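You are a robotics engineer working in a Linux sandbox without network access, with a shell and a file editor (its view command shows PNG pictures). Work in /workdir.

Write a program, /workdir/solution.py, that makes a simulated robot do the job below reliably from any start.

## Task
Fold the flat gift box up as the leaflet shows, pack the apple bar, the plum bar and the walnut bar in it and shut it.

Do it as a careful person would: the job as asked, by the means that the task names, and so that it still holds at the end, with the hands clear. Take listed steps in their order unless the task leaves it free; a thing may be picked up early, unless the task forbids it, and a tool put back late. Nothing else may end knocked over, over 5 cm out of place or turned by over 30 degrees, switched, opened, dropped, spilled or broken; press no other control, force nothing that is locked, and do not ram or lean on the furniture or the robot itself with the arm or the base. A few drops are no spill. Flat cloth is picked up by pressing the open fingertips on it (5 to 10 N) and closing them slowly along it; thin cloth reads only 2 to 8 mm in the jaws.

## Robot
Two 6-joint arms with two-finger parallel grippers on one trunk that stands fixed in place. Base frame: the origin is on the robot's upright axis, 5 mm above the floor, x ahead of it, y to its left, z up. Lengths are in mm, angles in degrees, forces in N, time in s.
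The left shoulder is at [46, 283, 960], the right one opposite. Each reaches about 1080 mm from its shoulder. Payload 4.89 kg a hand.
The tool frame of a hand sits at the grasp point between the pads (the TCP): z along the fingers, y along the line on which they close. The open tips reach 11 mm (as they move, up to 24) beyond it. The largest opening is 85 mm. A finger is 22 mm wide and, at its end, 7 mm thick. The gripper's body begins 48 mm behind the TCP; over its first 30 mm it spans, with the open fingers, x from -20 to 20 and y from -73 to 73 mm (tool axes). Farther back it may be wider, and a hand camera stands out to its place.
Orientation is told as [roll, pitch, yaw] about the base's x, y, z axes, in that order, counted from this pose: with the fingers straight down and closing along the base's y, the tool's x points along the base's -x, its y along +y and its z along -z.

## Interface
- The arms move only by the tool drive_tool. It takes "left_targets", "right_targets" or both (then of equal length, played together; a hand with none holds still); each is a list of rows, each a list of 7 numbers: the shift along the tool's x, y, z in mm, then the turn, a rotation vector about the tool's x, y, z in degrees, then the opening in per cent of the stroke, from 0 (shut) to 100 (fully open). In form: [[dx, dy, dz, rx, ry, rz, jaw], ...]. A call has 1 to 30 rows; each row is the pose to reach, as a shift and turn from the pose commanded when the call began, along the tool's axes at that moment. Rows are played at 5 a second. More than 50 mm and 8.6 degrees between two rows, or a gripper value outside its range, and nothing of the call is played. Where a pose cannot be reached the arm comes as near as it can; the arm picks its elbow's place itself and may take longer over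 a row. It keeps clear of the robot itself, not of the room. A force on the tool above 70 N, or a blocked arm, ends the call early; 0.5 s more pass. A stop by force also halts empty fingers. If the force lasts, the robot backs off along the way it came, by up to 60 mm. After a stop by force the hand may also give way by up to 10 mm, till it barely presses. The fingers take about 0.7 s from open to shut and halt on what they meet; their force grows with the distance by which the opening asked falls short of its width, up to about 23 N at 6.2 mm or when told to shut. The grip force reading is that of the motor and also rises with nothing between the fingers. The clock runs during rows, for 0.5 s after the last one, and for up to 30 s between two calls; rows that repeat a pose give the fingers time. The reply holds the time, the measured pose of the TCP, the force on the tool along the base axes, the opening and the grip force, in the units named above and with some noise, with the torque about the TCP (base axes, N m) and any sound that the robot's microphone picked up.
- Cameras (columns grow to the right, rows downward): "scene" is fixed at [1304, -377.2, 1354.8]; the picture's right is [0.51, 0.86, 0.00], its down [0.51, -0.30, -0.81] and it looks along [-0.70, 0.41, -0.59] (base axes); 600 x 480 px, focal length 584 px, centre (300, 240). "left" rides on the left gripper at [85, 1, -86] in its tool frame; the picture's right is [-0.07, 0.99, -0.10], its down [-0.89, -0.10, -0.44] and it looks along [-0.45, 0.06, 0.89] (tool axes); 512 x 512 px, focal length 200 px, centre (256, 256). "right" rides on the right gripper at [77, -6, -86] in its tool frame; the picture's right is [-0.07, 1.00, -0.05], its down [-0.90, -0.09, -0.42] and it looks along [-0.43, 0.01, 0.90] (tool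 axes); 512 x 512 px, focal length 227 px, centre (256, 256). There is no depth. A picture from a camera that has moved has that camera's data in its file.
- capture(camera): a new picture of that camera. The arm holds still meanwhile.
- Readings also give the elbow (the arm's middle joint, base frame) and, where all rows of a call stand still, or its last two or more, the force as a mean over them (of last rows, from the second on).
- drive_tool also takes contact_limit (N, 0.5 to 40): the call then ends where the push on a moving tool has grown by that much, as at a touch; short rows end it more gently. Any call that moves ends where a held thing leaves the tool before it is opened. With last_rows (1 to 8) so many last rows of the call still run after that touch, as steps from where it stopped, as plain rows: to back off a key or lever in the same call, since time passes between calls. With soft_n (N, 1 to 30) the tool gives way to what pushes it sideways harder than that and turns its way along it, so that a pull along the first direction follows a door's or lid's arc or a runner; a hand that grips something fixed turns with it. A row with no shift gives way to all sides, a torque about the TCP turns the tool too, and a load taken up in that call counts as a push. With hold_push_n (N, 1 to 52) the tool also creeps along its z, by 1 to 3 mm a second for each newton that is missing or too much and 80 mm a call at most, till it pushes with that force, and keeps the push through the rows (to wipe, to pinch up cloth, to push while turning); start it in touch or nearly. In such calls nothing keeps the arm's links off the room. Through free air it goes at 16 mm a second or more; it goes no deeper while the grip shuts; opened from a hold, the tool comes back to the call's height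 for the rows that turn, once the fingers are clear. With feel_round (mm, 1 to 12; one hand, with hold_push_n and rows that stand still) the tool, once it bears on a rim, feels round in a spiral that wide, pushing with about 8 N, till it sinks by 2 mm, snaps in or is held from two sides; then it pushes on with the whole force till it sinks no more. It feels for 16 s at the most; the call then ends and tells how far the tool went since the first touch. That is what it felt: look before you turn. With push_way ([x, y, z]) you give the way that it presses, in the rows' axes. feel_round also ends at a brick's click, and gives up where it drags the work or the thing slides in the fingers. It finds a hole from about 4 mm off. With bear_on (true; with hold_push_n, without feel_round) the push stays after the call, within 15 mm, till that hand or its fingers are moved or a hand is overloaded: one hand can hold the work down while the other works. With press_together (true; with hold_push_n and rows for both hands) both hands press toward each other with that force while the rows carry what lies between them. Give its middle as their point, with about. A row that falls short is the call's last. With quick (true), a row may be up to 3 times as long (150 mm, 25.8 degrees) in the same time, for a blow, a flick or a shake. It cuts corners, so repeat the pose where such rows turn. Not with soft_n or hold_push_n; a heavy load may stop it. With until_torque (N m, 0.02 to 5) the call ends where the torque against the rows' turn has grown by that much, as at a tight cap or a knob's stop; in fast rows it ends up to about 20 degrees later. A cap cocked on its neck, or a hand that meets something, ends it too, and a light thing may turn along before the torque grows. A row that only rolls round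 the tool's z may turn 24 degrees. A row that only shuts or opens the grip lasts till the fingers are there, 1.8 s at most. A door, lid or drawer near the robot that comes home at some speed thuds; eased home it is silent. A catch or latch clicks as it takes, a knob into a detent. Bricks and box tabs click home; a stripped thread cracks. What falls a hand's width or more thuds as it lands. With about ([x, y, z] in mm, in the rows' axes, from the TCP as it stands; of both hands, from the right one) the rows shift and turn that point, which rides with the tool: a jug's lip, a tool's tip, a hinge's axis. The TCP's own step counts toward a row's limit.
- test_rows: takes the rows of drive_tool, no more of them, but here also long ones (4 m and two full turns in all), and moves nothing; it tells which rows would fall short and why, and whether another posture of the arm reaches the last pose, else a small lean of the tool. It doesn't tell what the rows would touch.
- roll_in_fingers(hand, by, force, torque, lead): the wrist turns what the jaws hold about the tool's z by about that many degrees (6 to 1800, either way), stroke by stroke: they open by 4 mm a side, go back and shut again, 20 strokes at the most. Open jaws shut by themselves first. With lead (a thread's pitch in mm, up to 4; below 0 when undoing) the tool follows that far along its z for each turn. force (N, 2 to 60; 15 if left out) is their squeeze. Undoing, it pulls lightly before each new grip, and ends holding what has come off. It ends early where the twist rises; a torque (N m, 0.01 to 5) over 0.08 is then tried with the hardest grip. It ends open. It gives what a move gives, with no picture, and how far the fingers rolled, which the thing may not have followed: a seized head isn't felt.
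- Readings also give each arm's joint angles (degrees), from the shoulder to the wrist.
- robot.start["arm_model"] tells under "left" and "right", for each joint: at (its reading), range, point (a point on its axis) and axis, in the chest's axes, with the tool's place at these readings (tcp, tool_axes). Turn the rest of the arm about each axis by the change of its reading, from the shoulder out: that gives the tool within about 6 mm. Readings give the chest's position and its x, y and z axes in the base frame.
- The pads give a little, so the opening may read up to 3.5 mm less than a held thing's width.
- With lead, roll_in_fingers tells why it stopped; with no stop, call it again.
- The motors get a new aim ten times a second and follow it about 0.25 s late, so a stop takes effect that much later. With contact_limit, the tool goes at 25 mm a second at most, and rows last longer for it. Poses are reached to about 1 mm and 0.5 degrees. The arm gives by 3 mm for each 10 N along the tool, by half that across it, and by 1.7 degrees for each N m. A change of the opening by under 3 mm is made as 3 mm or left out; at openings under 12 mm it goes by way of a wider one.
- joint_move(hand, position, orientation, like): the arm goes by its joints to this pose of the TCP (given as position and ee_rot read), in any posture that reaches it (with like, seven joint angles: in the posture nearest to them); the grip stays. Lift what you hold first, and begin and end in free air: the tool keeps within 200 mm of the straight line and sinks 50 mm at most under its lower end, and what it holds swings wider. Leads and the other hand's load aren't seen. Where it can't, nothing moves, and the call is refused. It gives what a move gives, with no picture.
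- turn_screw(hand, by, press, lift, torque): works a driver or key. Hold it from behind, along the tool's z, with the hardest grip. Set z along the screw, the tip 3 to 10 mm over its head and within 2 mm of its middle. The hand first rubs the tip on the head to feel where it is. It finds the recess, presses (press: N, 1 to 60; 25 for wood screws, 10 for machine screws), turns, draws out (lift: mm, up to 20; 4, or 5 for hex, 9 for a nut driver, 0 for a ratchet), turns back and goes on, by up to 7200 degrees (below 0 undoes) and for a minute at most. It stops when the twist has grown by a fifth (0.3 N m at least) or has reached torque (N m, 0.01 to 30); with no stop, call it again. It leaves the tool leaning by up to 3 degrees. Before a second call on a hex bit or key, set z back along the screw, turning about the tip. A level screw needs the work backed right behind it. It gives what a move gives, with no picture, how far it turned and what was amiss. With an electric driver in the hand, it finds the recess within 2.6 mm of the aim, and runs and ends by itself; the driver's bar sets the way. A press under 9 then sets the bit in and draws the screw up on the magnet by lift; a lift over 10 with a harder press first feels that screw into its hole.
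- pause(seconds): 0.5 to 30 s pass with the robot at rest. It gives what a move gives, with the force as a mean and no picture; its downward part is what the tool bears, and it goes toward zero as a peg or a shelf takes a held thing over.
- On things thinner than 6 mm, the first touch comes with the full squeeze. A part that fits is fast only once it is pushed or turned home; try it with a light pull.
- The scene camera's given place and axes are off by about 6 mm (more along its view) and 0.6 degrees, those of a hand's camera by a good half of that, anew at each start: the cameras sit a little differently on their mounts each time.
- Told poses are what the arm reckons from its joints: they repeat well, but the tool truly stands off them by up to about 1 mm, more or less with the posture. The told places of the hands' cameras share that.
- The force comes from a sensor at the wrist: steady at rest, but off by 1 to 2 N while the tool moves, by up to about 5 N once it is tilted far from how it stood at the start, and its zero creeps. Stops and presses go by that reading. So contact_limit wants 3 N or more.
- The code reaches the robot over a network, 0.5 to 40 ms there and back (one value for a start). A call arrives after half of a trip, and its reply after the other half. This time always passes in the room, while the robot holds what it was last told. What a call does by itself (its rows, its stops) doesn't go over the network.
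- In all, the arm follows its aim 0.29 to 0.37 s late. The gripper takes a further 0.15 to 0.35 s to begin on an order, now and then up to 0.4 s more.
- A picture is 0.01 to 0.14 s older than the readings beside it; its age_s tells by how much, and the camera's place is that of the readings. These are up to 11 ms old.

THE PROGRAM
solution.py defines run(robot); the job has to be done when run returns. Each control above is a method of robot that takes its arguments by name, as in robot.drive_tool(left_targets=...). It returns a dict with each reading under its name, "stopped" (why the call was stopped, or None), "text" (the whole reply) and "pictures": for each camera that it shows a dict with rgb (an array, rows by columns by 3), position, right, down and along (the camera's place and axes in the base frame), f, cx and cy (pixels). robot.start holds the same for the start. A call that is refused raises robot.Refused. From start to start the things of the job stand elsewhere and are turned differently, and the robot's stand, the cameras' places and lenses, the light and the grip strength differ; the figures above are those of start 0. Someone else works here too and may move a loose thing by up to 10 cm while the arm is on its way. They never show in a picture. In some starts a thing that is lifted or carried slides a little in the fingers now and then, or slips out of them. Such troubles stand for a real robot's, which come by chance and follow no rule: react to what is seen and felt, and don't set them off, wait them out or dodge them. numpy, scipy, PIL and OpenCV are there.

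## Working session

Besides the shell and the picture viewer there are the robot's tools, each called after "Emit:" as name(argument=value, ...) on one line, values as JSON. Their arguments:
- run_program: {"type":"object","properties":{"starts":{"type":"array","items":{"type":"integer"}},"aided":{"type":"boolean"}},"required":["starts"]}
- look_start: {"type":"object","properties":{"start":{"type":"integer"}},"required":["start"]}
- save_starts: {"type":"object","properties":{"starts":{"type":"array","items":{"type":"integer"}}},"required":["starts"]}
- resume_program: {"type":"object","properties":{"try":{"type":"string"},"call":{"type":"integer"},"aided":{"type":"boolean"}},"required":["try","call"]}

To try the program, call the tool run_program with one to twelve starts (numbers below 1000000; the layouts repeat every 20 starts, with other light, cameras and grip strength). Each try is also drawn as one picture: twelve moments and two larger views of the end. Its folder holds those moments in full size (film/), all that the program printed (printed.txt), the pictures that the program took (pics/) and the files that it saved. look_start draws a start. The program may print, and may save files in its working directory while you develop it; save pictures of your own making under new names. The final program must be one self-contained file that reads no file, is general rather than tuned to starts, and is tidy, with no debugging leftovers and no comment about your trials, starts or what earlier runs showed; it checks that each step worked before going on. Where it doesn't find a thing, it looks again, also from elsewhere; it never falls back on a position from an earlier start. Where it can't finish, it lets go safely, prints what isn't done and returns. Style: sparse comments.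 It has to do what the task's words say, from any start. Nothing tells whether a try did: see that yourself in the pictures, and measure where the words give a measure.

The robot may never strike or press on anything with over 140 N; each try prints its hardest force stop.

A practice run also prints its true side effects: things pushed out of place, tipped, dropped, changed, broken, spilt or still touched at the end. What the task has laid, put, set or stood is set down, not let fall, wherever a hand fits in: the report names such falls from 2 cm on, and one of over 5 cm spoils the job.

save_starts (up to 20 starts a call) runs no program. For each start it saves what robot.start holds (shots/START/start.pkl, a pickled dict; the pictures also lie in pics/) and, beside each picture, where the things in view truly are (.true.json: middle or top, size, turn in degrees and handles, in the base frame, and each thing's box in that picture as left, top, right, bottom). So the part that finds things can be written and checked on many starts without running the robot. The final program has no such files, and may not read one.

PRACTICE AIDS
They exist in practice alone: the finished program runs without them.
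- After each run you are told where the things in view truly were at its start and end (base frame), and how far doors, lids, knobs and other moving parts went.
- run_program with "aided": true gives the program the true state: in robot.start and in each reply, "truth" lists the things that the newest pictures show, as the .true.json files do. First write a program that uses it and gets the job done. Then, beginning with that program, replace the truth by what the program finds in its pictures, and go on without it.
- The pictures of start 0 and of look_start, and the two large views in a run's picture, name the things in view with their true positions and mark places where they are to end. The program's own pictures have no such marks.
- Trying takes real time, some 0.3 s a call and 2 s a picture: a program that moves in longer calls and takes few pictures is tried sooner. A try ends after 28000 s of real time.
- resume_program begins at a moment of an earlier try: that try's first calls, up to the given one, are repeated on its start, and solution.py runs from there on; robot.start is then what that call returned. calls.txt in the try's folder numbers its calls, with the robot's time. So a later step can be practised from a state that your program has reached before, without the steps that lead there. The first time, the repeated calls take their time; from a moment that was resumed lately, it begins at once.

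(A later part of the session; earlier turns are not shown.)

View /tmp/ends_070.png

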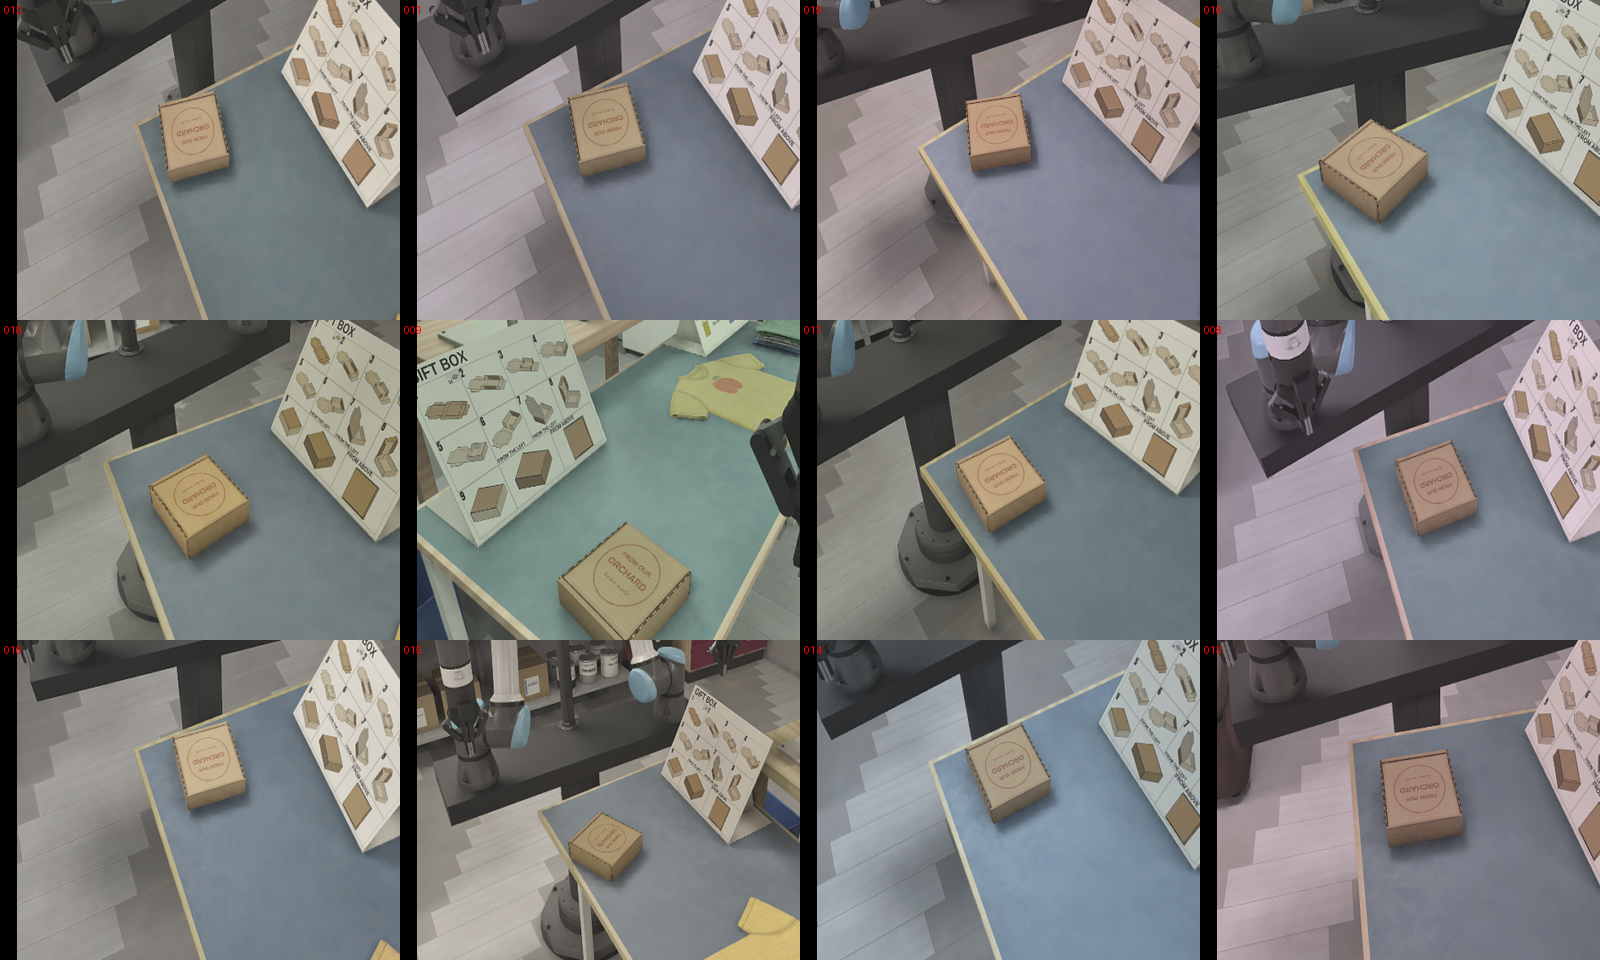

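View /tmp/packed_070.png

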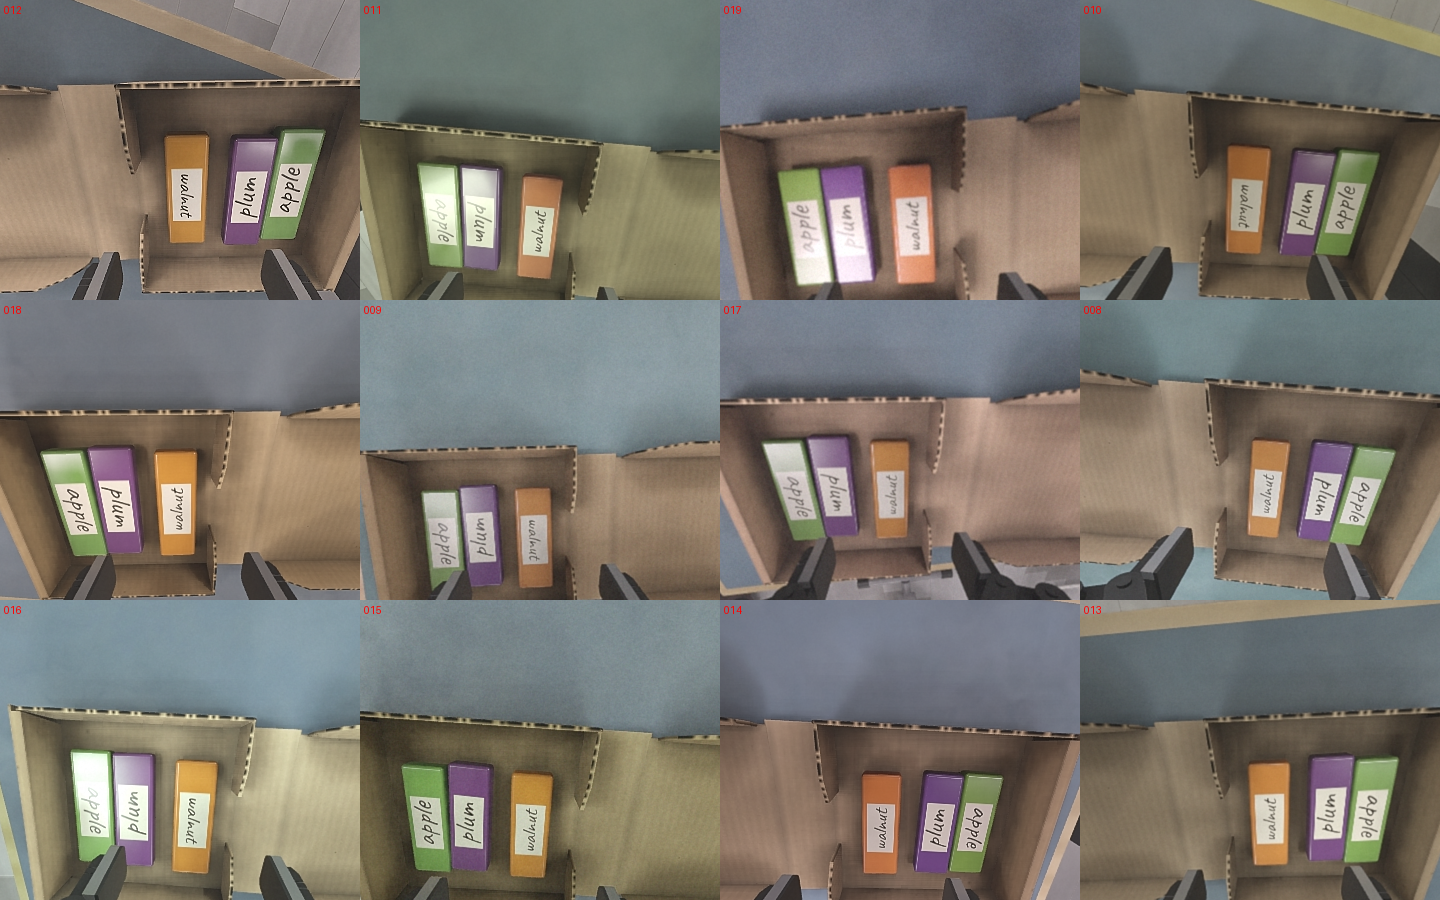

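Emit:
run_program(starts=[653000,764001,875002,986003,17004,28005,39006,140007,251019,362004])

```text
start 653000: the program ran to its end; ended at 662 s after 386 calls; force stops 0; side effects: none; picture: runs/071_start653000/film.png
truly, at the start (base frame, mm): flat gift box middle [617.0, -68.0, 737.0], turned -83.0 degrees; apple bar middle [508.0, 120.0, 743.0], turned 124.0 degrees; flat gift box inside top [618.0, -68.0, 738.0], turned -83.0 degrees; plum bar middle [918.0, 180.0, 743.0], turned -153.0 degrees; walnut bar middle [662.0, 180.0, 743.0], turned -14.0 degrees; flat gift box right side middle [629.0, -173.0, 737.0], turned to 0.0 degrees (shut 90.0, open 0.0); flat gift box right back ear middle [738.0, -160.0, 737.0], turned to 0.0 degrees (shut 90.0, open 0.0); leaflet middle [653.0, 361.0, 868.0], turned 11.0 degrees; flat gift box right front ear middle [517.0, -186.0, 737.0], turned to -0.0 degrees (shut 90.0, open 0.0); flat gift box back wall middle [727.0, -55.0, 737.0], turned to -0.0 degrees (shut 90.0, open 0.0); flat gift box front wall middle [507.0, -81.0, 737.0], turned to -0.0 degrees (shut 90.0, open 0.0); flat gift box wall top middle [480.0, -84.0, 737.0], turned to -0.0 degrees (shut 90.0, open 0.0); flat gift box inner wall middle [453.0, -87.0, 737.0], turned to 0.0 degrees (shut 90.0, open 0.0); flat gift box right lid wing middle [846.0, -138.0, 737.0], turned to 0.0 degrees (shut 90.0, open 0.0); flat gift box left side middle [605.0, 37.0, 737.0], turned to 0.0 degrees (shut 90.0, open 0.0); flat gift box lid middle [832.0, -43.0, 737.0], turned to 0.0 degrees (shut 90.0, open 0.0)
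truly, at the end (base frame, mm): leaflet middle [653.0, 361.0, 868.0], turned 11.0 degrees
truly, parts that move: flat gift box right side turns from 90 (shut) to 0 (open) degrees: 0 at the start, 0 to 154.4 on the way, 89.5 at the end; flat gift box right back ear turns from 90 (shut) to 0 (open) degrees: 0 at the start, -57.6 to 162.5 on the way, 90.1 at the end; flat gift box right front ear turns from 90 (shut) to 0 (open) degrees: -0 at the start, -57.6 to 154.5 on the way, 89.6 at the end; flat gift box back wall turns from 90 (shut) to 0 (open) degrees: -0 at the start, -0.1 to 90.5 on the way, 90.1 at the end; flat gift box front wall turns from 90 (shut) to 0 (open) degrees: -0 at the start, -0 to 90.7 on the way, 89.4 at the end; flat gift box wall top turns from 90 (shut) to 0 (open) degrees: -0 at the start, -0.3 to 93.8 on the way, 92.2 at the end; flat gift box inner wall turns from 90 (shut) to 0 (open) degrees: 0 at the start, 0 to 130.3 on the way, 86.9 at the end; flat gift box right lid wing turns from 90 (shut) to 0 (open) degrees: 0 at the start, 0 to 143 on the way, 87.7 at the end

start 764001: the program ran to its end; ended at 693 s after 399 calls; force stops 0; side effects: none; picture: runs/071_start764001/film.png
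truly, at the start (base frame, mm): flat gift box middle [708.0, -16.0, 749.0], turned -73.0 degrees; apple bar middle [531.0, 221.0, 757.0], turned 157.0 degrees; flat gift box inside top [710.0, -16.0, 751.0], turned -73.0 degrees; plum bar middle [721.0, 227.0, 757.0], turned -8.0 degrees; walnut bar middle [433.0, 154.0, 757.0], turned -158.0 degrees; leaflet middle [575.0, 405.0, 881.0], turned 8.0 degrees; flat gift box inner wall middle [550.0, -65.0, 749.0], turned to 0.0 degrees (shut 90.0, open 0.0); flat gift box wall top middle [576.0, -57.0, 749.0], turned to -0.0 degrees (shut 90.0, open 0.0); flat gift box front wall middle [602.0, -49.0, 749.0], turned to -0.0 degrees (shut 90.0, open 0.0); flat gift box right front ear middle [632.0, -150.0, 749.0], turned to -0.0 degrees (shut 90.0, open 0.0); flat gift box left front ear middle [570.0, 52.0, 749.0], turned to -0.0 degrees (shut 90.0, open 0.0); flat gift box right side middle [739.0, -117.0, 749.0], turned to 0.0 degrees (shut 90.0, open 0.0); flat gift box left side middle [677.0, 85.0, 749.0], turned to 0.0 degrees (shut 90.0, open 0.0); flat gift box left back ear middle [782.0, 117.0, 749.0], turned to 0.0 degrees (shut 90.0, open 0.0); flat gift box back wall middle [814.0, 17.0, 749.0], turned to -0.0 degrees (shut 90.0, open 0.0); flat gift box right back ear middle [845.0, -84.0, 749.0], turned to 0.0 degrees (shut 90.0, open 0.0)
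truly, at the end (base frame, mm): leaflet middle [575.0, 405.0, 881.0], turned 8.0 degrees
truly, parts that move: flat gift box inner wall turns from 90 (shut) to 0 (open) degrees: 0 at the start, 0 to 126.1 on the way, 89.4 at the end; flat gift box wall top turns from 90 (shut) to 0 (open) degrees: -0 at the start, -0 to 91.3 on the way, 89.8 at the end; flat gift box front wall turns from 90 (shut) to 0 (open) degrees: -0 at the start, -0 to 90.6 on the way, 89.4 at the end; flat gift box right front ear turns from 90 (shut) to 0 (open) degrees: -0 at the start, -48.5 to 152.7 on the way, 89.6 at the end; flat gift box left front ear turns from 90 (shut) to 0 (open) degrees: -0 at the start, -52.7 to 156 on the way, 89.6 at the end; flat gift box right side turns from 90 (shut) to 0 (open) degrees: 0 at the start, 0 to 151.8 on the way, 89.4 at the end; flat gift box left side turns from 90 (shut) to 0 (open) degrees: 0 at the start, 0 to 152.9 on the way, 89.4 at the end; flat gift box left back ear turns from 90 (shut) to 0 (open) degrees: 0 at the start, -52.6 to 162.3 on the way, 91.6 at the end

start 875002: the program ran to its end; ended at 151 s after 95 calls; force stops 0; side effects: none; picture: runs/071_start875002/film.png
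truly, at the start (base frame, mm): flat gift box middle [625.0, -230.0, 751.0], turned 85.0 degrees; apple bar middle [457.0, -8.0, 759.0], turned 15.0 degrees; flat gift box inside top [623.0, -229.0, 753.0], turned 85.0 degrees; plum bar middle [604.0, -49.0, 759.0], turned -26.0 degrees; walnut bar middle [853.0, -88.0, 759.0], turned -36.0 degrees; leaflet middle [658.0, 130.0, 882.0], turned -14.0 degrees; flat gift box left back ear middle [506.0, -325.0, 751.0], turned to 0.0 degrees (shut 90.0, open 0.0); flat gift box left side middle [616.0, -335.0, 751.0], turned to 0.0 degrees (shut 90.0, open 0.0); flat gift box back wall middle [514.0, -220.0, 751.0], turned to -0.0 degrees (shut 90.0, open 0.0); flat gift box left lid wing middle [398.0, -306.0, 751.0], turned to 0.0 degrees (shut 90.0, open 0.0); flat gift box left front ear middle [728.0, -344.0, 751.0], turned to -0.0 degrees (shut 90.0, open 0.0); flat gift box right back ear middle [524.0, -115.0, 751.0], turned to 0.0 degrees (shut 90.0, open 0.0); flat gift box lid middle [409.0, -211.0, 751.0], turned to 0.0 degrees (shut 90.0, open 0.0); flat gift box front wall middle [735.0, -239.0, 751.0], turned to -0.0 degrees (shut 90.0, open 0.0); flat gift box right side middle [634.0, -124.0, 751.0], turned to 0.0 degrees (shut 90.0, open 0.0); flat gift box right lid wing middle [414.0, -116.0, 751.0], turned to 0.0 degrees (shut 90.0, open 0.0)
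truly, at the end (base frame, mm): flat gift box middle [625.0, -230.0, 751.0], turned 85.0 degrees; apple bar middle [457.0, -8.0, 759.0], turned 15.0 degrees; flat gift box inside top [623.0, -229.0, 753.0], turned 85.0 degrees; plum bar middle [604.0, -49.0, 759.0], turned -26.0 degrees; walnut bar middle [853.0, -88.0, 759.0], turned -36.0 degrees; flat gift box left back ear middle [506.0, -325.0, 751.0], turned to 0.0 degrees (shut 90.0, open 0.0); flat gift box left lid wing middle [398.0, -306.0, 751.0], turned to -0.0 degrees (shut 90.0, open 0.0); flat gift box left side middle [616.0, -335.0, 751.0], turned to 0.0 degrees (shut 90.0, open 0.0); flat gift box lid middle [409.0, -211.0, 751.0], turned to -0.0 degrees (shut 90.0, open 0.0); flat gift box back wall middle [514.0, -220.0, 751.0], turned to 0.0 degrees (shut 90.0, open 0.0); leaflet middle [658.0, 130.0, 882.0], turned -14.0 degrees
truly, parts that move: flat gift box left back ear turns from 90 (shut) to 0 (open) degrees: 0 at the start, 0 to 0 on the way, 0 at the end; flat gift box left side turns from 90 (shut) to 0 (open) degrees: 0 at the start, 0 to 0 on the way, 0 at the end; flat gift box back wall turns from 90 (shut) to 0 (open) degrees: -0 at the start, -0 to -0 on the way, 0 at the end; flat gift box left lid wing turns from 90 (shut) to 0 (open) degrees: 0 at the start, 0 to 0 on the way, -0 at the end; flat gift box left front ear turns from 90 (shut) to 0 (open) degrees: -0 at the start, -0 to -0 on the way, -0 at the end; flat gift box right back ear turns from 90 (shut) to 0 (open) degrees: 0 at the start, 0 to 0 on the way, 0 at the end; flat gift box lid turns from 90 (shut) to 0 (open) degrees: 0 at the start, 0 to 0 on the way, -0 at the end; flat gift box front wall turns from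 90 (shut) to 0 (open) degrees: -0 at the start, -0 to -0 on the way, -0 at the end
Stopped: the flat box could not be measured. Not done: finding the box, folding the sides, folding the ears, locking the front wall, folding the back wall, folding the lid's wings and flap, packing the apple bar, packing the plum bar, packing the walnut bar, raising the lid, shutting the lid.

start 986003: the program ran to its end; ended at 643 s after 374 calls; force stops 0; side effects: none; picture: runs/071_start986003/film.png
truly, at the start (base frame, mm): flat gift box middle [510.0, -74.0, 742.0], turned -153.0 degrees; apple bar middle [639.0, 59.0, 749.0], turned 119.0 degrees; flat gift box inside top [511.0, -76.0, 744.0], turned -153.0 degrees; plum bar middle [526.0, 163.0, 749.0], turned 148.0 degrees; walnut bar middle [720.0, -5.0, 749.0], turned -109.0 degrees; leaflet middle [709.0, 237.0, 874.0], turned -27.0 degrees; flat gift box lid middle [608.0, -267.0, 742.0], turned to 0.0 degrees (shut 90.0, open 0.0); flat gift box right lid wing middle [524.0, -313.0, 742.0], turned to 0.0 degrees (shut 90.0, open 0.0); flat gift box back wall middle [561.0, -173.0, 742.0], turned to -0.0 degrees (shut 90.0, open 0.0); flat gift box right back ear middle [466.0, -220.0, 742.0], turned to 0.0 degrees (shut 90.0, open 0.0); flat gift box lid flap middle [654.0, -357.0, 742.0], turned to 0.0 degrees (shut 90.0, open 0.0); flat gift box left lid wing middle [695.0, -227.0, 742.0], turned to 0.0 degrees (shut 90.0, open 0.0); flat gift box left back ear middle [654.0, -125.0, 742.0], turned to 0.0 degrees (shut 90.0, open 0.0); flat gift box right side middle [416.0, -122.0, 742.0], turned to 0.0 degrees (shut 90.0, open 0.0); flat gift box left front ear middle [554.0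, 74.0, 742.0], turned to -0.0 degrees (shut 90.0, open 0.0); flat gift box left side middle [605.0, -27.0, 742.0], turned to 0.0 degrees (shut 90.0, open 0.0)
truly, at the end (base frame, mm): leaflet middle [709.0, 237.0, 874.0], turned -27.0 degrees
truly, parts that move: flat gift box lid turns from 90 (shut) to 0 (open) degrees: 0 at the start, -1.3 to 90.3 on the way, 90.3 at the end; flat gift box right lid wing turns from 90 (shut) to 0 (open) degrees: 0 at the start, 0 to 145.5 on the way, 87.9 at the end; flat gift box back wall turns from 90 (shut) to 0 (open) degrees: -0 at the start, -0.4 to 90.6 on the way, 90.1 at the end; flat gift box right back ear turns from 90 (shut) to 0 (open) degrees: 0 at the start, -60.4 to 164.1 on the way, 92.4 at the end; flat gift box lid flap turns from 90 (shut) to 0 (open) degrees: 0 at the start, 0 to 137.9 on the way, 89.9 at the end; flat gift box left lid wing turns from 90 (shut) to 0 (open) degrees: 0 at the start, 0 to 141.8 on the way, 87.9 at the end; flat gift box left back ear turns from 90 (shut) to 0 (open) degrees: 0 at the start, -49 to 160.7 on the way, 90.6 at the end; flat gift box right side turns from 90 (shut) to 0 (open) degrees: 0 at the start, 0 to 155.2 on the way, 90.2 at the end

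start 17004: the program ran to its end; ended at 684 s after 396 calls; force stops 0; side effects: none; picture: runs/071_start17004/film.png
truly, at the start (base frame, mm): flat gift box middle [680.0, -235.0, 746.0], turned -89.0 degrees; apple bar middle [536.0, -10.0, 754.0], turned 57.0 degrees; flat gift box inside top [682.0, -234.0, 748.0], turned -89.0 degrees; plum bar middle [915.0, -20.0, 754.0], turned 91.0 degrees; walnut bar middle [814.0, -30.0, 754.0], turned 76.0 degrees; flat gift box right front ear middle [570.0, -343.0, 746.0], turned to -0.0 degrees (shut 90.0, open 0.0); leaflet middle [654.0, 181.0, 878.0], turned -14.0 degrees; flat gift box right side middle [682.0, -340.0, 746.0], turned to 0.0 degrees (shut 90.0, open 0.0); flat gift box front wall middle [569.0, -237.0, 746.0], turned to -0.0 degrees (shut 90.0, open 0.0); flat gift box wall top middle [542.0, -238.0, 746.0], turned to -0.0 degrees (shut 90.0, open 0.0); flat gift box inner wall middle [515.0, -238.0, 746.0], turned to 0.0 degrees (shut 90.0, open 0.0); flat gift box right back ear middle [792.0, -338.0, 746.0], turned to 0.0 degrees (shut 90.0, open 0.0); flat gift box left front ear middle [565.0, -132.0, 746.0], turned to -0.0 degrees (shut 90.0, open 0.0); flat gift box left side middle [678.0, -129.0, 746.0], turned to 0.0 degrees (shut 90.0, open 0.0); flat gift box back wall middle [791.0, -232.0, 746.0], turned to -0.0 degrees (shut 90.0, open 0.0); flat gift box left back ear middle [788.0, -127.0, 746.0], turned to 0.0 degrees (shut 90.0, open 0.0)
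truly, at the end (base frame, mm): flat gift box right lid wing middle [519.0, -301.0, 776.0], turned to 87.8 degrees (shut 90.0, open 0.0); flat gift box right side middle [517.0, -305.0, 771.0], turned to 89.9 degrees (shut 90.0, open 0.0); flat gift box wall top middle [449.0, -210.0, 794.0], turned to 92.3 degrees (shut 90.0, open 0.0); flat gift box lid middle [536.0, -225.0, 794.0], turned to 89.8 degrees (shut 90.0, open 0.0); leaflet middle [654.0, 181.0, 878.0], turned -14.0 degrees; flat gift box lid flap middle [456.0, -211.0, 775.0], turned to 90.4 degrees (shut 90.0, open 0.0); flat gift box inner wall middle [452.0, -210.0, 771.0], turned to 86.8 degrees (shut 90.0, open 0.0); flat gift box front wall middle [445.0, -209.0, 771.0], turned to 89.4 degrees (shut 90.0, open 0.0); flat gift box back wall middle [616.0, -240.0, 771.0], turned to 90.3 degrees (shut 90.0, open 0.0)
truly, parts that move: flat gift box right front ear turns from 90 (shut) to 0 (open) degrees: -0 at the start, -59.5 to 154.2 on the way, 89.6 at the end; flat gift box right side turns from 90 (shut) to 0 (open) degrees: 0 at the start, 0 to 154.9 on the way, 89.9 at the end; flat gift box front wall turns from 90 (shut) to 0 (open) degrees: -0 at the start, -0 to 90.6 on the way, 89.4 at the end; flat gift box wall top turns from 90 (shut) to 0 (open) degrees: -0 at the start, -0.2 to 93.8 on the way, 92.3 at the end; flat gift box inner wall turns from 90 (shut) to 0 (open) degrees: 0 at the start, 0 to 130.8 on the way, 86.8 at the end; flat gift box right back ear turns from 90 (shut) to 0 (open) degrees: 0 at the start, -59.4 to 161 on the way, 90.8 at the end; flat gift box left front ear turns from 90 (shut) to 0 (open) degrees: -0 at the start, -58.8 to 154.4 on the way, 89.6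 at the end; flat gift box left side turns from 90 (shut) to 0 (open) degrees: 0 at the start, 0 to 154.7 on the way, 90.2 at the end

start 28005: the program ran to its end; ended at 788 s after 511 calls; force stops 0; side effects: none; picture: runs/071_start28005/film.png
truly, at the start (base frame, mm): flat gift box middle [480.0, -259.0, 747.0], turned -80.0 degrees; apple bar middle [624.0, -68.0, 754.0], turned -10.0 degrees; flat gift box inside top [482.0, -259.0, 749.0], turned -80.0 degrees; plum bar middle [366.0, 36.0, 754.0], turned -46.0 degrees; walnut bar middle [751.0, -66.0, 754.0], turned 123.0 degrees; leaflet middle [630.0, 150.0, 878.0], turned -8.0 degrees; flat gift box right side middle [498.0, -363.0, 747.0], turned to 0.0 degrees (shut 90.0, open 0.0); flat gift box right back ear middle [607.0, -344.0, 747.0], turned to 0.0 degrees (shut 90.0, open 0.0); flat gift box left back ear middle [571.0, -137.0, 747.0], turned to 0.0 degrees (shut 90.0, open 0.0); flat gift box back wall middle [590.0, -240.0, 747.0], turned to -0.0 degrees (shut 90.0, open 0.0); flat gift box right front ear middle [387.0, -382.0, 747.0], turned to -0.0 degrees (shut 90.0, open 0.0); flat gift box left lid wing middle [681.0, -128.0, 747.0], turned to 0.0 degrees (shut 90.0, open 0.0); flat gift box left side middle [463.0, -155.0, 747.0], turned to 0.0 degrees (shut 90.0, open 0.0); flat gift box right lid wing middle [713.0, -316.0, 747.0], turned to 0.0 degrees (shut 90.0, open 0.0); flat gift box front wall middle [371.0, -278.0, 747.0], turned to -0.0 degrees (shut 90.0, open 0.0); flat gift box lid middle [694.0, -223.0, 747.0], turned to 0.0 degrees (shut 90.0, open 0.0)
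truly, at the end (base frame, mm): flat gift box right lid wing middle [497.0, -346.0, 776.0], turned to 87.9 degrees (shut 90.0, open 0.0); flat gift box right side middle [494.0, -349.0, 771.0], turned to 90.2 degrees (shut 90.0, open 0.0); flat gift box lid middle [532.0, -277.0, 794.0], turned to 90.4 degrees (shut 90.0, open 0.0); flat gift box wall top middle [452.0, -240.0, 795.0], turned to 91.0 degrees (shut 90.0, open 0.0); flat gift box lid flap middle [459.0, -243.0, 774.0], turned to 89.8 degrees (shut 90.0, open 0.0); flat gift box inner wall middle [456.0, -242.0, 771.0], turned to 88.2 degrees (shut 90.0, open 0.0); flat gift box front wall middle [449.0, -239.0, 771.0], turned to 89.4 degrees (shut 90.0, open 0.0); flat gift box back wall middle [606.0, -312.0, 771.0], turned to 90.3 degrees (shut 90.0, open 0.0); leaflet middle [630.0, 150.0, 878.0], turned -8.0 degrees; flat gift box left lid wing middle [562.0, -206.0, 776.0], turned to 87.9 degrees (shut 90.0, open 0.0); flat gift box left side middle [562.0, -201.0, 771.0], turned to 90.1 degrees (shut 90.0, open 0.0)
truly, parts that move: flat gift box right side turns from 90 (shut) to 0 (open) degrees: 0 at the start, 0 to 155.1 on the way, 90.2 at the end; flat gift box right back ear turns from 90 (shut) to 0 (open) degrees: 0 at the start, -60.1 to 160.7 on the way, 90.5 at the end; flat gift box left back ear turns from 90 (shut) to 0 (open) degrees: 0 at the start, -54.6 to 162.8 on the way, 92.7 at the end; flat gift box back wall turns from 90 (shut) to 0 (open) degrees: -0 at the start, -0.1 to 90.6 on the way, 90.3 at the end; flat gift box right front ear turns from 90 (shut) to 0 (open) degrees: -0 at the start, -60.2 to 152.2 on the way, 89.6 at the end; flat gift box left lid wing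 turns from 90 (shut) to 0 (open) degrees: 0 at the start, 0 to 134 on the way, 87.9 at the end; flat gift box left side turns from 90 (shut) to 0 (open) degrees: 0 at the start, 0 to 153.5 on the way, 90.1 at the end; flat gift box right lid wing turns from 90 (shut) to 0 (open) degrees: 0 at the start, 0 to 145.7 on the way, 87.9 at the end

start 39006: the program ran to its end; ended at 656 s after 379 calls; force stops 0; side effects: none; picture: runs/071_start39006/film.png
truly, at the start (base frame, mm): flat gift box middle [668.0, -134.0, 737.0], turned 68.0 degrees; apple bar middle [897.0, -22.0, 744.0], turned -99.0 degrees; flat gift box inside top [666.0, -133.0, 738.0], turned 68.0 degrees; plum bar middle [528.0, 188.0, 744.0], turned -37.0 degrees; walnut bar middle [678.0, 126.0, 744.0], turned -175.0 degrees; leaflet middle [793.0, 275.0, 868.0], turned -32.0 degrees; flat gift box left side middle [628.0, -231.0, 737.0], turned to 0.0 degrees (shut 90.0, open 0.0); flat gift box left front ear middle [732.0, -274.0, 737.0], turned to -0.0 degrees (shut 90.0, open 0.0); flat gift box left back ear middle [526.0, -189.0, 737.0], turned to 0.0 degrees (shut 90.0, open 0.0); flat gift box front wall middle [770.0, -176.0, 737.0], turned to -0.0 degrees (shut 90.0, open 0.0); flat gift box back wall middle [565.0, -92.0, 737.0], turned to -0.0 degrees (shut 90.0, open 0.0); flat gift box wall top middle [796.0, -186.0, 737.0], turned to -0.0 degrees (shut 90.0, open 0.0); flat gift box inner wall middle [821.0, -196.0, 737.0], turned to 0.0 degrees (shut 90.0, open 0.0); flat gift box left lid wing middle [429.0, -139.0, 737.0], turned to 0.0 degrees (shut 90.0, open 0.0); flat gift box right side middle [708.0, -36.0, 737.0], turned to 0.0 degrees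 (shut 90.0, open 0.0); flat gift box right front ear middle [812.0, -78.0, 737.0], turned to -0.0 degrees (shut 90.0, open 0.0)
truly, at the end (base frame, mm): 
truly, parts that move: flat gift box left side turns from 90 (shut) to 0 (open) degrees: 0 at the start, 0 to 153.9 on the way, 89.4 at the end; flat gift box left front ear turns from 90 (shut) to 0 (open) degrees: -0 at the start, -56.1 to 154.3 on the way, 89.6 at the end; flat gift box left back ear turns from 90 (shut) to 0 (open) degrees: 0 at the start, -56.1 to 162.5 on the way, 91.7 at the end; flat gift box front wall turns from 90 (shut) to 0 (open) degrees: -0 at the start, -0 to 90.6 on the way, 89.4 at the end; flat gift box back wall turns from 90 (shut) to 0 (open) degrees: -0 at the start, -0.5 to 90.5 on the way, 90.5 at the end; flat gift box wall top turns from 90 (shut) to 0 (open) degrees: -0 at the start, -0 to 93.1 on the way, 91.6 at the end; flat gift box inner wall turns from 90 (shut) to 0 (open) degrees: 0 at the start, 0 to 125.9 on the way, 87.5 at the end; flat gift box left lid wing turns from 90 (shut) to 0 (open) degrees: 0 at the start, 0 to 143.1 on the way, 87.7 at the end

start 140007: the program ran to its end; ended at 735 s after 421 calls; force stops 1, the hardest at 70 N; side effects: none; picture: runs/071_start140007/film.png
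truly, at the start (base frame, mm): flat gift box middle [564.0, -34.0, 741.0], turned -103.0 degrees; apple bar middle [587.0, 174.0, 748.0], turned 2.0 degrees; flat gift box inside top [566.0, -34.0, 742.0], turned -103.0 degrees; plum bar middle [746.0, 202.0, 748.0], turned -117.0 degrees; walnut bar middle [494.0, 213.0, 748.0], turned 25.0 degrees; leaflet middle [554.0, 384.0, 872.0], turned 13.0 degrees; flat gift box right side middle [541.0, -137.0, 741.0], turned to 0.0 degrees (shut 90.0, open 0.0); flat gift box right back ear middle [648.0, -161.0, 741.0], turned to 0.0 degrees (shut 90.0, open 0.0); flat gift box right front ear middle [431.0, -112.0, 741.0], turned to -0.0 degrees (shut 90.0, open 0.0); flat gift box back wall middle [672.0, -58.0, 741.0], turned to -0.0 degrees (shut 90.0, open 0.0); flat gift box front wall middle [456.0, -9.0, 741.0], turned to -0.0 degrees (shut 90.0, open 0.0); flat gift box wall top middle [429.0, -3.0, 741.0], turned to -0.0 degrees (shut 90.0, open 0.0); flat gift box left side middle [587.0, 69.0, 741.0], turned to 0.0 degrees (shut 90.0, open 0.0); flat gift box inner wall middle [403.0, 3.0, 741.0], turned to 0.0 degrees (shut 90.0, open 0.0); flat gift box left back ear middle [695.0, 45.0, 741.0], turned to 0.0 degrees (shut 90.0, open 0.0); flat gift box left front ear middle [477.0, 94.0, 741.0], turned to -0.0 degrees (shut 90.0, open 0.0)
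truly, at the end (base frame, mm): leaflet middle [554.0, 384.0, 872.0], turned 13.0 degrees
truly, parts that move: flat gift box right side turns from 90 (shut) to 0 (open) degrees: 0 at the start, 0 to 155.7 on the way, 90 at the end; flat gift box right back ear turns from 90 (shut) to 0 (open) degrees: 0 at the start, -61.9 to 161.7 on the way, 91.1 at the end; flat gift box right front ear turns from 90 (shut) to 0 (open) degrees: -0 at the start, -61.9 to 152 on the way, 89.6 at the end; flat gift box back wall turns from 90 (shut) to 0 (open) degrees: -0 at the start, -0.1 to 90.6 on the way, 90 at the end; flat gift box front wall turns from 90 (shut) to 0 (open) degrees: -0 at the start, -0 to 90.6 on the way, 89.4 at the end; flat gift box wall top turns from 90 (shut) to 0 (open) degrees: -0 at the start, -0 to 93.7 on the way, 92.2 at the end; flat gift box left side turns from 90 (shut) to 0 (open) degrees: 0 at the start, 0 to 154.6 on the way, 90.1 at the end; flat gift box inner wall turns from 90 (shut) to 0 (open) degrees: 0 at the start, 0 to 124.8 on the way, 86.9 at the end

start 251019: the program ran to its end; ended at 697 s after 406 calls; force stops 0; side effects: none; picture: runs/071_start251019/film.png
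truly, at the start (base frame, mm): flat gift box middle [658.0, 47.0, 747.0], turned -93.0 degrees; apple bar middle [444.0, 226.0, 755.0], turned -5.0 degrees; flat gift box inside top [659.0, 46.0, 749.0], turned -93.0 degrees; plum bar middle [606.0, 258.0, 755.0], turned 56.0 degrees; walnut bar middle [835.0, 303.0, 755.0], turned -179.0 degrees; leaflet middle [605.0, 422.0, 879.0], turned 12.0 degrees; flat gift box right front ear middle [540.0, -53.0, 747.0], turned to -0.0 degrees (shut 90.0, open 0.0); flat gift box right side middle [653.0, -59.0, 747.0], turned to 0.0 degrees (shut 90.0, open 0.0); flat gift box front wall middle [547.0, 52.0, 747.0], turned to -0.0 degrees (shut 90.0, open 0.0); flat gift box wall top middle [520.0, 53.0, 747.0], turned to -0.0 degrees (shut 90.0, open 0.0); flat gift box inner wall middle [493.0, 55.0, 747.0], turned to 0.0 degrees (shut 90.0, open 0.0); flat gift box right back ear middle [763.0, -64.0, 747.0], turned to 0.0 degrees (shut 90.0, open 0.0); flat gift box left front ear middle [551.0, 157.0, 747.0], turned to -0.0 degrees (shut 90.0, open 0.0); flat gift box back wall middle [768.0, 41.0, 747.0], turned to -0.0 degrees (shut 90.0, open 0.0); flat gift box left side middle [663.0, 152.0, 747.0], turned to 0.0 degrees (shut 90.0, open 0.0); flat gift box left back ear middle [773.0, 146.0, 747.0], turned to 0.0 degrees (shut 90.0, open 0.0)
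truly, at the end (base frame, mm): flat gift box inside top [528.0, 12.0, 749.0], turned -102.0 degrees; leaflet middle [605.0, 422.0, 879.0], turned 12.0 degrees
truly, parts that move: flat gift box right front ear turns from 90 (shut) to 0 (open) degrees: -0 at the start, -57.3 to 153.8 on the way, 89.6 at the end; flat gift box right side turns from 90 (shut) to 0 (open) degrees: 0 at the start, 0 to 154.3 on the way, 90.2 at the end; flat gift box front wall turns from 90 (shut) to 0 (open) degrees: -0 at the start, -0 to 90.6 on the way, 89.4 at the end; flat gift box wall top turns from 90 (shut) to 0 (open) degrees: -0 at the start, -0 to 93.8 on the way, 92.2 at the end; flat gift box inner wall turns from 90 (shut) to 0 (open) degrees: 0 at the start, 0 to 128.2 on the way, 87 at the end; flat gift box right back ear turns from 90 (shut) to 0 (open) degrees: 0 at the start, -57.3 to 160.6 on the way, 90.4 at the end; flat gift box left front ear turns from 90 (shut) to 0 (open) degrees: -0 at the start, -56.2 to 153.7 on the way, 89.6 at the end; flat gift box back wall turns from 90 (shut) to 0 (open) degrees: -0 at the start, -0.2 to 90.5 on the way, 90.3 at the end

start 362004: the program ran to its end; ended at 697 s after 401 calls; force stops 0; side effects: none; picture: runs/071_start362004/film.png
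truly, at the start (base frame, mm): flat gift box middle [680.0, -235.0, 746.0], turned -89.0 degrees; apple bar middle [536.0, -10.0, 754.0], turned 57.0 degrees; flat gift box inside top [682.0, -235.0, 748.0], turned -89.0 degrees; plum bar middle [915.0, -20.0, 754.0], turned 91.0 degrees; walnut bar middle [814.0, -30.0, 754.0], turned 76.0 degrees; leaflet middle [654.0, 181.0, 878.0], turned -14.0 degrees; flat gift box right side middle [682.0, -340.0, 746.0], turned to 0.0 degrees (shut 90.0, open 0.0); flat gift box right front ear middle [570.0, -343.0, 746.0], turned to -0.0 degrees (shut 90.0, open 0.0); flat gift box right back ear middle [792.0, -338.0, 746.0], turned to 0.0 degrees (shut 90.0, open 0.0); flat gift box left front ear middle [565.0, -132.0, 746.0], turned to -0.0 degrees (shut 90.0, open 0.0); flat gift box front wall middle [569.0, -237.0, 746.0], turned to -0.0 degrees (shut 90.0, open 0.0); flat gift box back wall middle [791.0, -232.0, 746.0], turned to -0.0 degrees (shut 90.0, open 0.0); flat gift box left side middle [677.0, -129.0, 746.0], turned to 0.0 degrees (shut 90.0, open 0.0); flat gift box wall top middle [542.0, -238.0, 746.0], turned to -0.0 degrees (shut 90.0, open 0.0); flat gift box inner wall middle [515.0, -238.0, 746.0], turned to 0.0 degrees (shut 90.0, open 0.0); flat gift box right lid wing middle [901.0, -326.0, 746.0], turned to 0.0 degrees (shut 90.0, open 0.0)
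truly, at the end (base frame, mm): flat gift box right lid wing middle [517.0, -295.0, 775.0], turned to 88.0 degrees (shut 90.0, open 0.0); flat gift box right side middle [514.0, -298.0, 771.0], turned to 90.6 degrees (shut 90.0, open 0.0); flat gift box wall top middle [446.0, -204.0, 795.0], turned to 89.9 degrees (shut 90.0, open 0.0); flat gift box lid middle [533.0, -219.0, 794.0], turned to 90.3 degrees (shut 90.0, open 0.0); leaflet middle [654.0, 181.0, 878.0], turned -14.0 degrees; flat gift box lid flap middle [453.0, -205.0, 774.0], turned to 89.9 degrees (shut 90.0, open 0.0); flat gift box inner wall middle [449.0, -205.0, 771.0], turned to 89.2 degrees (shut 90.0, open 0.0); flat gift box front wall middle [442.0, -204.0, 771.0], turned to 89.4 degrees (shut 90.0, open 0.0); flat gift box back wall middle [613.0, -233.0, 771.0], turned to 90.2 degrees (shut 90.0, open 0.0)
truly, parts that move: flat gift box right side turns from 90 (shut) to 0 (open) degrees: 0 at the start, 0 to 156.2 on the way, 90.6 at the end; flat gift box right front ear turns from 90 (shut) to 0 (open) degrees: -0 at the start, -63.5 to 152.6 on the way, 89.6 at the end; flat gift box right back ear turns from 90 (shut) to 0 (open) degrees: 0 at the start, -63.5 to 161 on the way, 90.8 at the end; flat gift box left front ear turns from 90 (shut) to 0 (open) degrees: -0 at the start, -55 to 154.4 on the way, 89.6 at the end; flat gift box front wall turns from 90 (shut) to 0 (open) degrees: -0 at the start, -0 to 90.6 on the way, 89.4 at the end; flat gift box back wall turns from 90 (shut) to 0 (open) degrees: -0 at the start, -0 to 90.5 on the way, 90.2 at the end; flat gift box left side turns from 90 (shut) to 0 (open) degrees: 0 at the start, 0 to 153.6 on the way, 90.1 at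 the end; flat gift box wall top turns from 90 (shut) to 0 (open) degrees: -0 at the start, -0.2 to 91.2 on the way, 89.9 at the end
```

```bash
cd /workdir; ls dev; ls runs/071_start875002 runs/071_start875002/pics; cat runs/071_start875002/calls.txt | cut -c1-220 | head -100
```

```text
a_core.py
b_blank.py
c_vision.py
d_reach.py
drop.sh
e_motion.py
ends.py
exp.sh
f_poses.py
first.py
g_bench.py
h_job.py
lf.py
lg
mk.sh
mock.py
mont.py
off.py
old
prys.py
rep.py
sm
st
sub.py
top.py
tv.py
vis.py
z_dbg.py
runs/071_start875002:
calls.txt
film
film.png
pics
printed.txt
solution.py

runs/071_start875002/pics:
000_left.json
000_left.png
000_right.json
000_right.png
000_scene.json
000_scene.png
004_left.json
004_left.png
005_right.json
005_right.png
009_left.json
009_left.png
010_right.json
010_right.png
013_left.json
013_left.png
014_right.json
014_right.png
026_left.json
026_left.png
027_right.json
027_right.png
028_scene.json
028_scene.png
035_left.json
035_left.png
036_right.json
036_right.png
037_scene.json
037_scene.png
041_left.json
041_left.png
042_right.json
042_right.png
046_left.json
046_left.png
047_right.json
047_right.png
050_left.json
050_left.png
051_right.json
051_right.png
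065_left.json
065_left.png
066_right.json
066_right.png
067_scene.json
067_scene.png
074_left.json
074_left.png
075_right.json
075_right.png
076_scene.json
076_scene.png
080_left.json
080_left.png
081_right.json
081_right.png
085_left.json
085_left.png
086_right.json
086_right.png
089_left.json
089_left.png
090_right.json
090_right.png
104_left.json
104_left.png
105_right.json
105_right.png
106_scene.json
106_scene.png
1 4.4 s drive_tool
2 7.5 s drive_tool
3 7.5 s capture
4 7.5 s capture
5 10.8 s drive_tool
6 14.2 s drive_tool
7 14.2 s capture
8 14.2 s capture
9 16.5 s drive_tool
10 18.8 s drive_tool
11 18.8 s capture
12 18.9 s capture
13 21.1 s drive_tool
14 23.4 s drive_tool
15 24.3 s drive_tool
16 25.2 s drive_tool
17 26.0 s drive_tool
18 26.9 s drive_tool
19 27.8 s drive_tool
20 28.7 s drive_tool
21 31.2 s drive_tool
22 31.2 s capture
23 31.2 s capture
24 31.3 s capture
25 41.6 s drive_tool
26 45.2 s drive_tool
27 48.5 s drive_tool
28 51.5 s drive_tool
29 51.5 s capture
30 51.6 s capture
31 51.6 s capture
32 56.3 s drive_tool
33 59.1 s drive_tool
34 59.2 s capture
35 59.2 s capture
36 62.4 s drive_tool
37 65.7 s drive_tool
38 65.7 s capture
39 65.7 s capture
40 68.0 s drive_tool
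41 70.2 s drive_tool
42 70.2 s capture
43 70.3 s capture
44 72.5 s drive_tool
45 74.7 s drive_tool
46 75.6 s drive_tool
47 76.5 s drive_tool
48 77.4 s drive_tool
49 78.2 s drive_tool
50 79.1 s drive_tool
51 80.0 s drive_tool
52 80.9 s drive_tool
53 83.3 s drive_tool
54 83.3 s capture
55 83.3 s capture
56 83.3 s capture
57 92.7 s drive_tool
58 96.3 s drive_tool
59 99.5 s drive_tool
60 102.6 s drive_tool
61 102.6 s capture
62 102.6 s capture
63 102.6 s capture
64 106.6 s drive_tool
65 109.5 s drive_tool
66 109.5 s capture
67 109.5 s capture
68 112.8 s drive_tool
69 116.0 s drive_tool
70 116.0 s capture
71 116.0 s capture
72 118.3 s drive_tool
73 120.5 s drive_tool
74 120.5 s capture
75 120.5 s capture
76 122.7 s drive_tool
77 125.0 s drive_tool
78 125.8 s drive_tool
79 126.7 s drive_tool
80 127.6 s drive_tool
81 128.5 s drive_tool
82 129.3 s drive_tool
83 130.2 s drive_tool
84 131.1 s drive_tool
85 132.0 s drive_tool
86 134.4 s drive_tool
87 134.4 s capture
88 134.4 s capture
89 134.4 s capture
90 137.8 s drive_tool
91 139.1 s drive_tool
92 140.8 s drive_tool
93 142.1 s drive_tool
94 147.3 s drive_tool
95 150.9 s drive_tool
```

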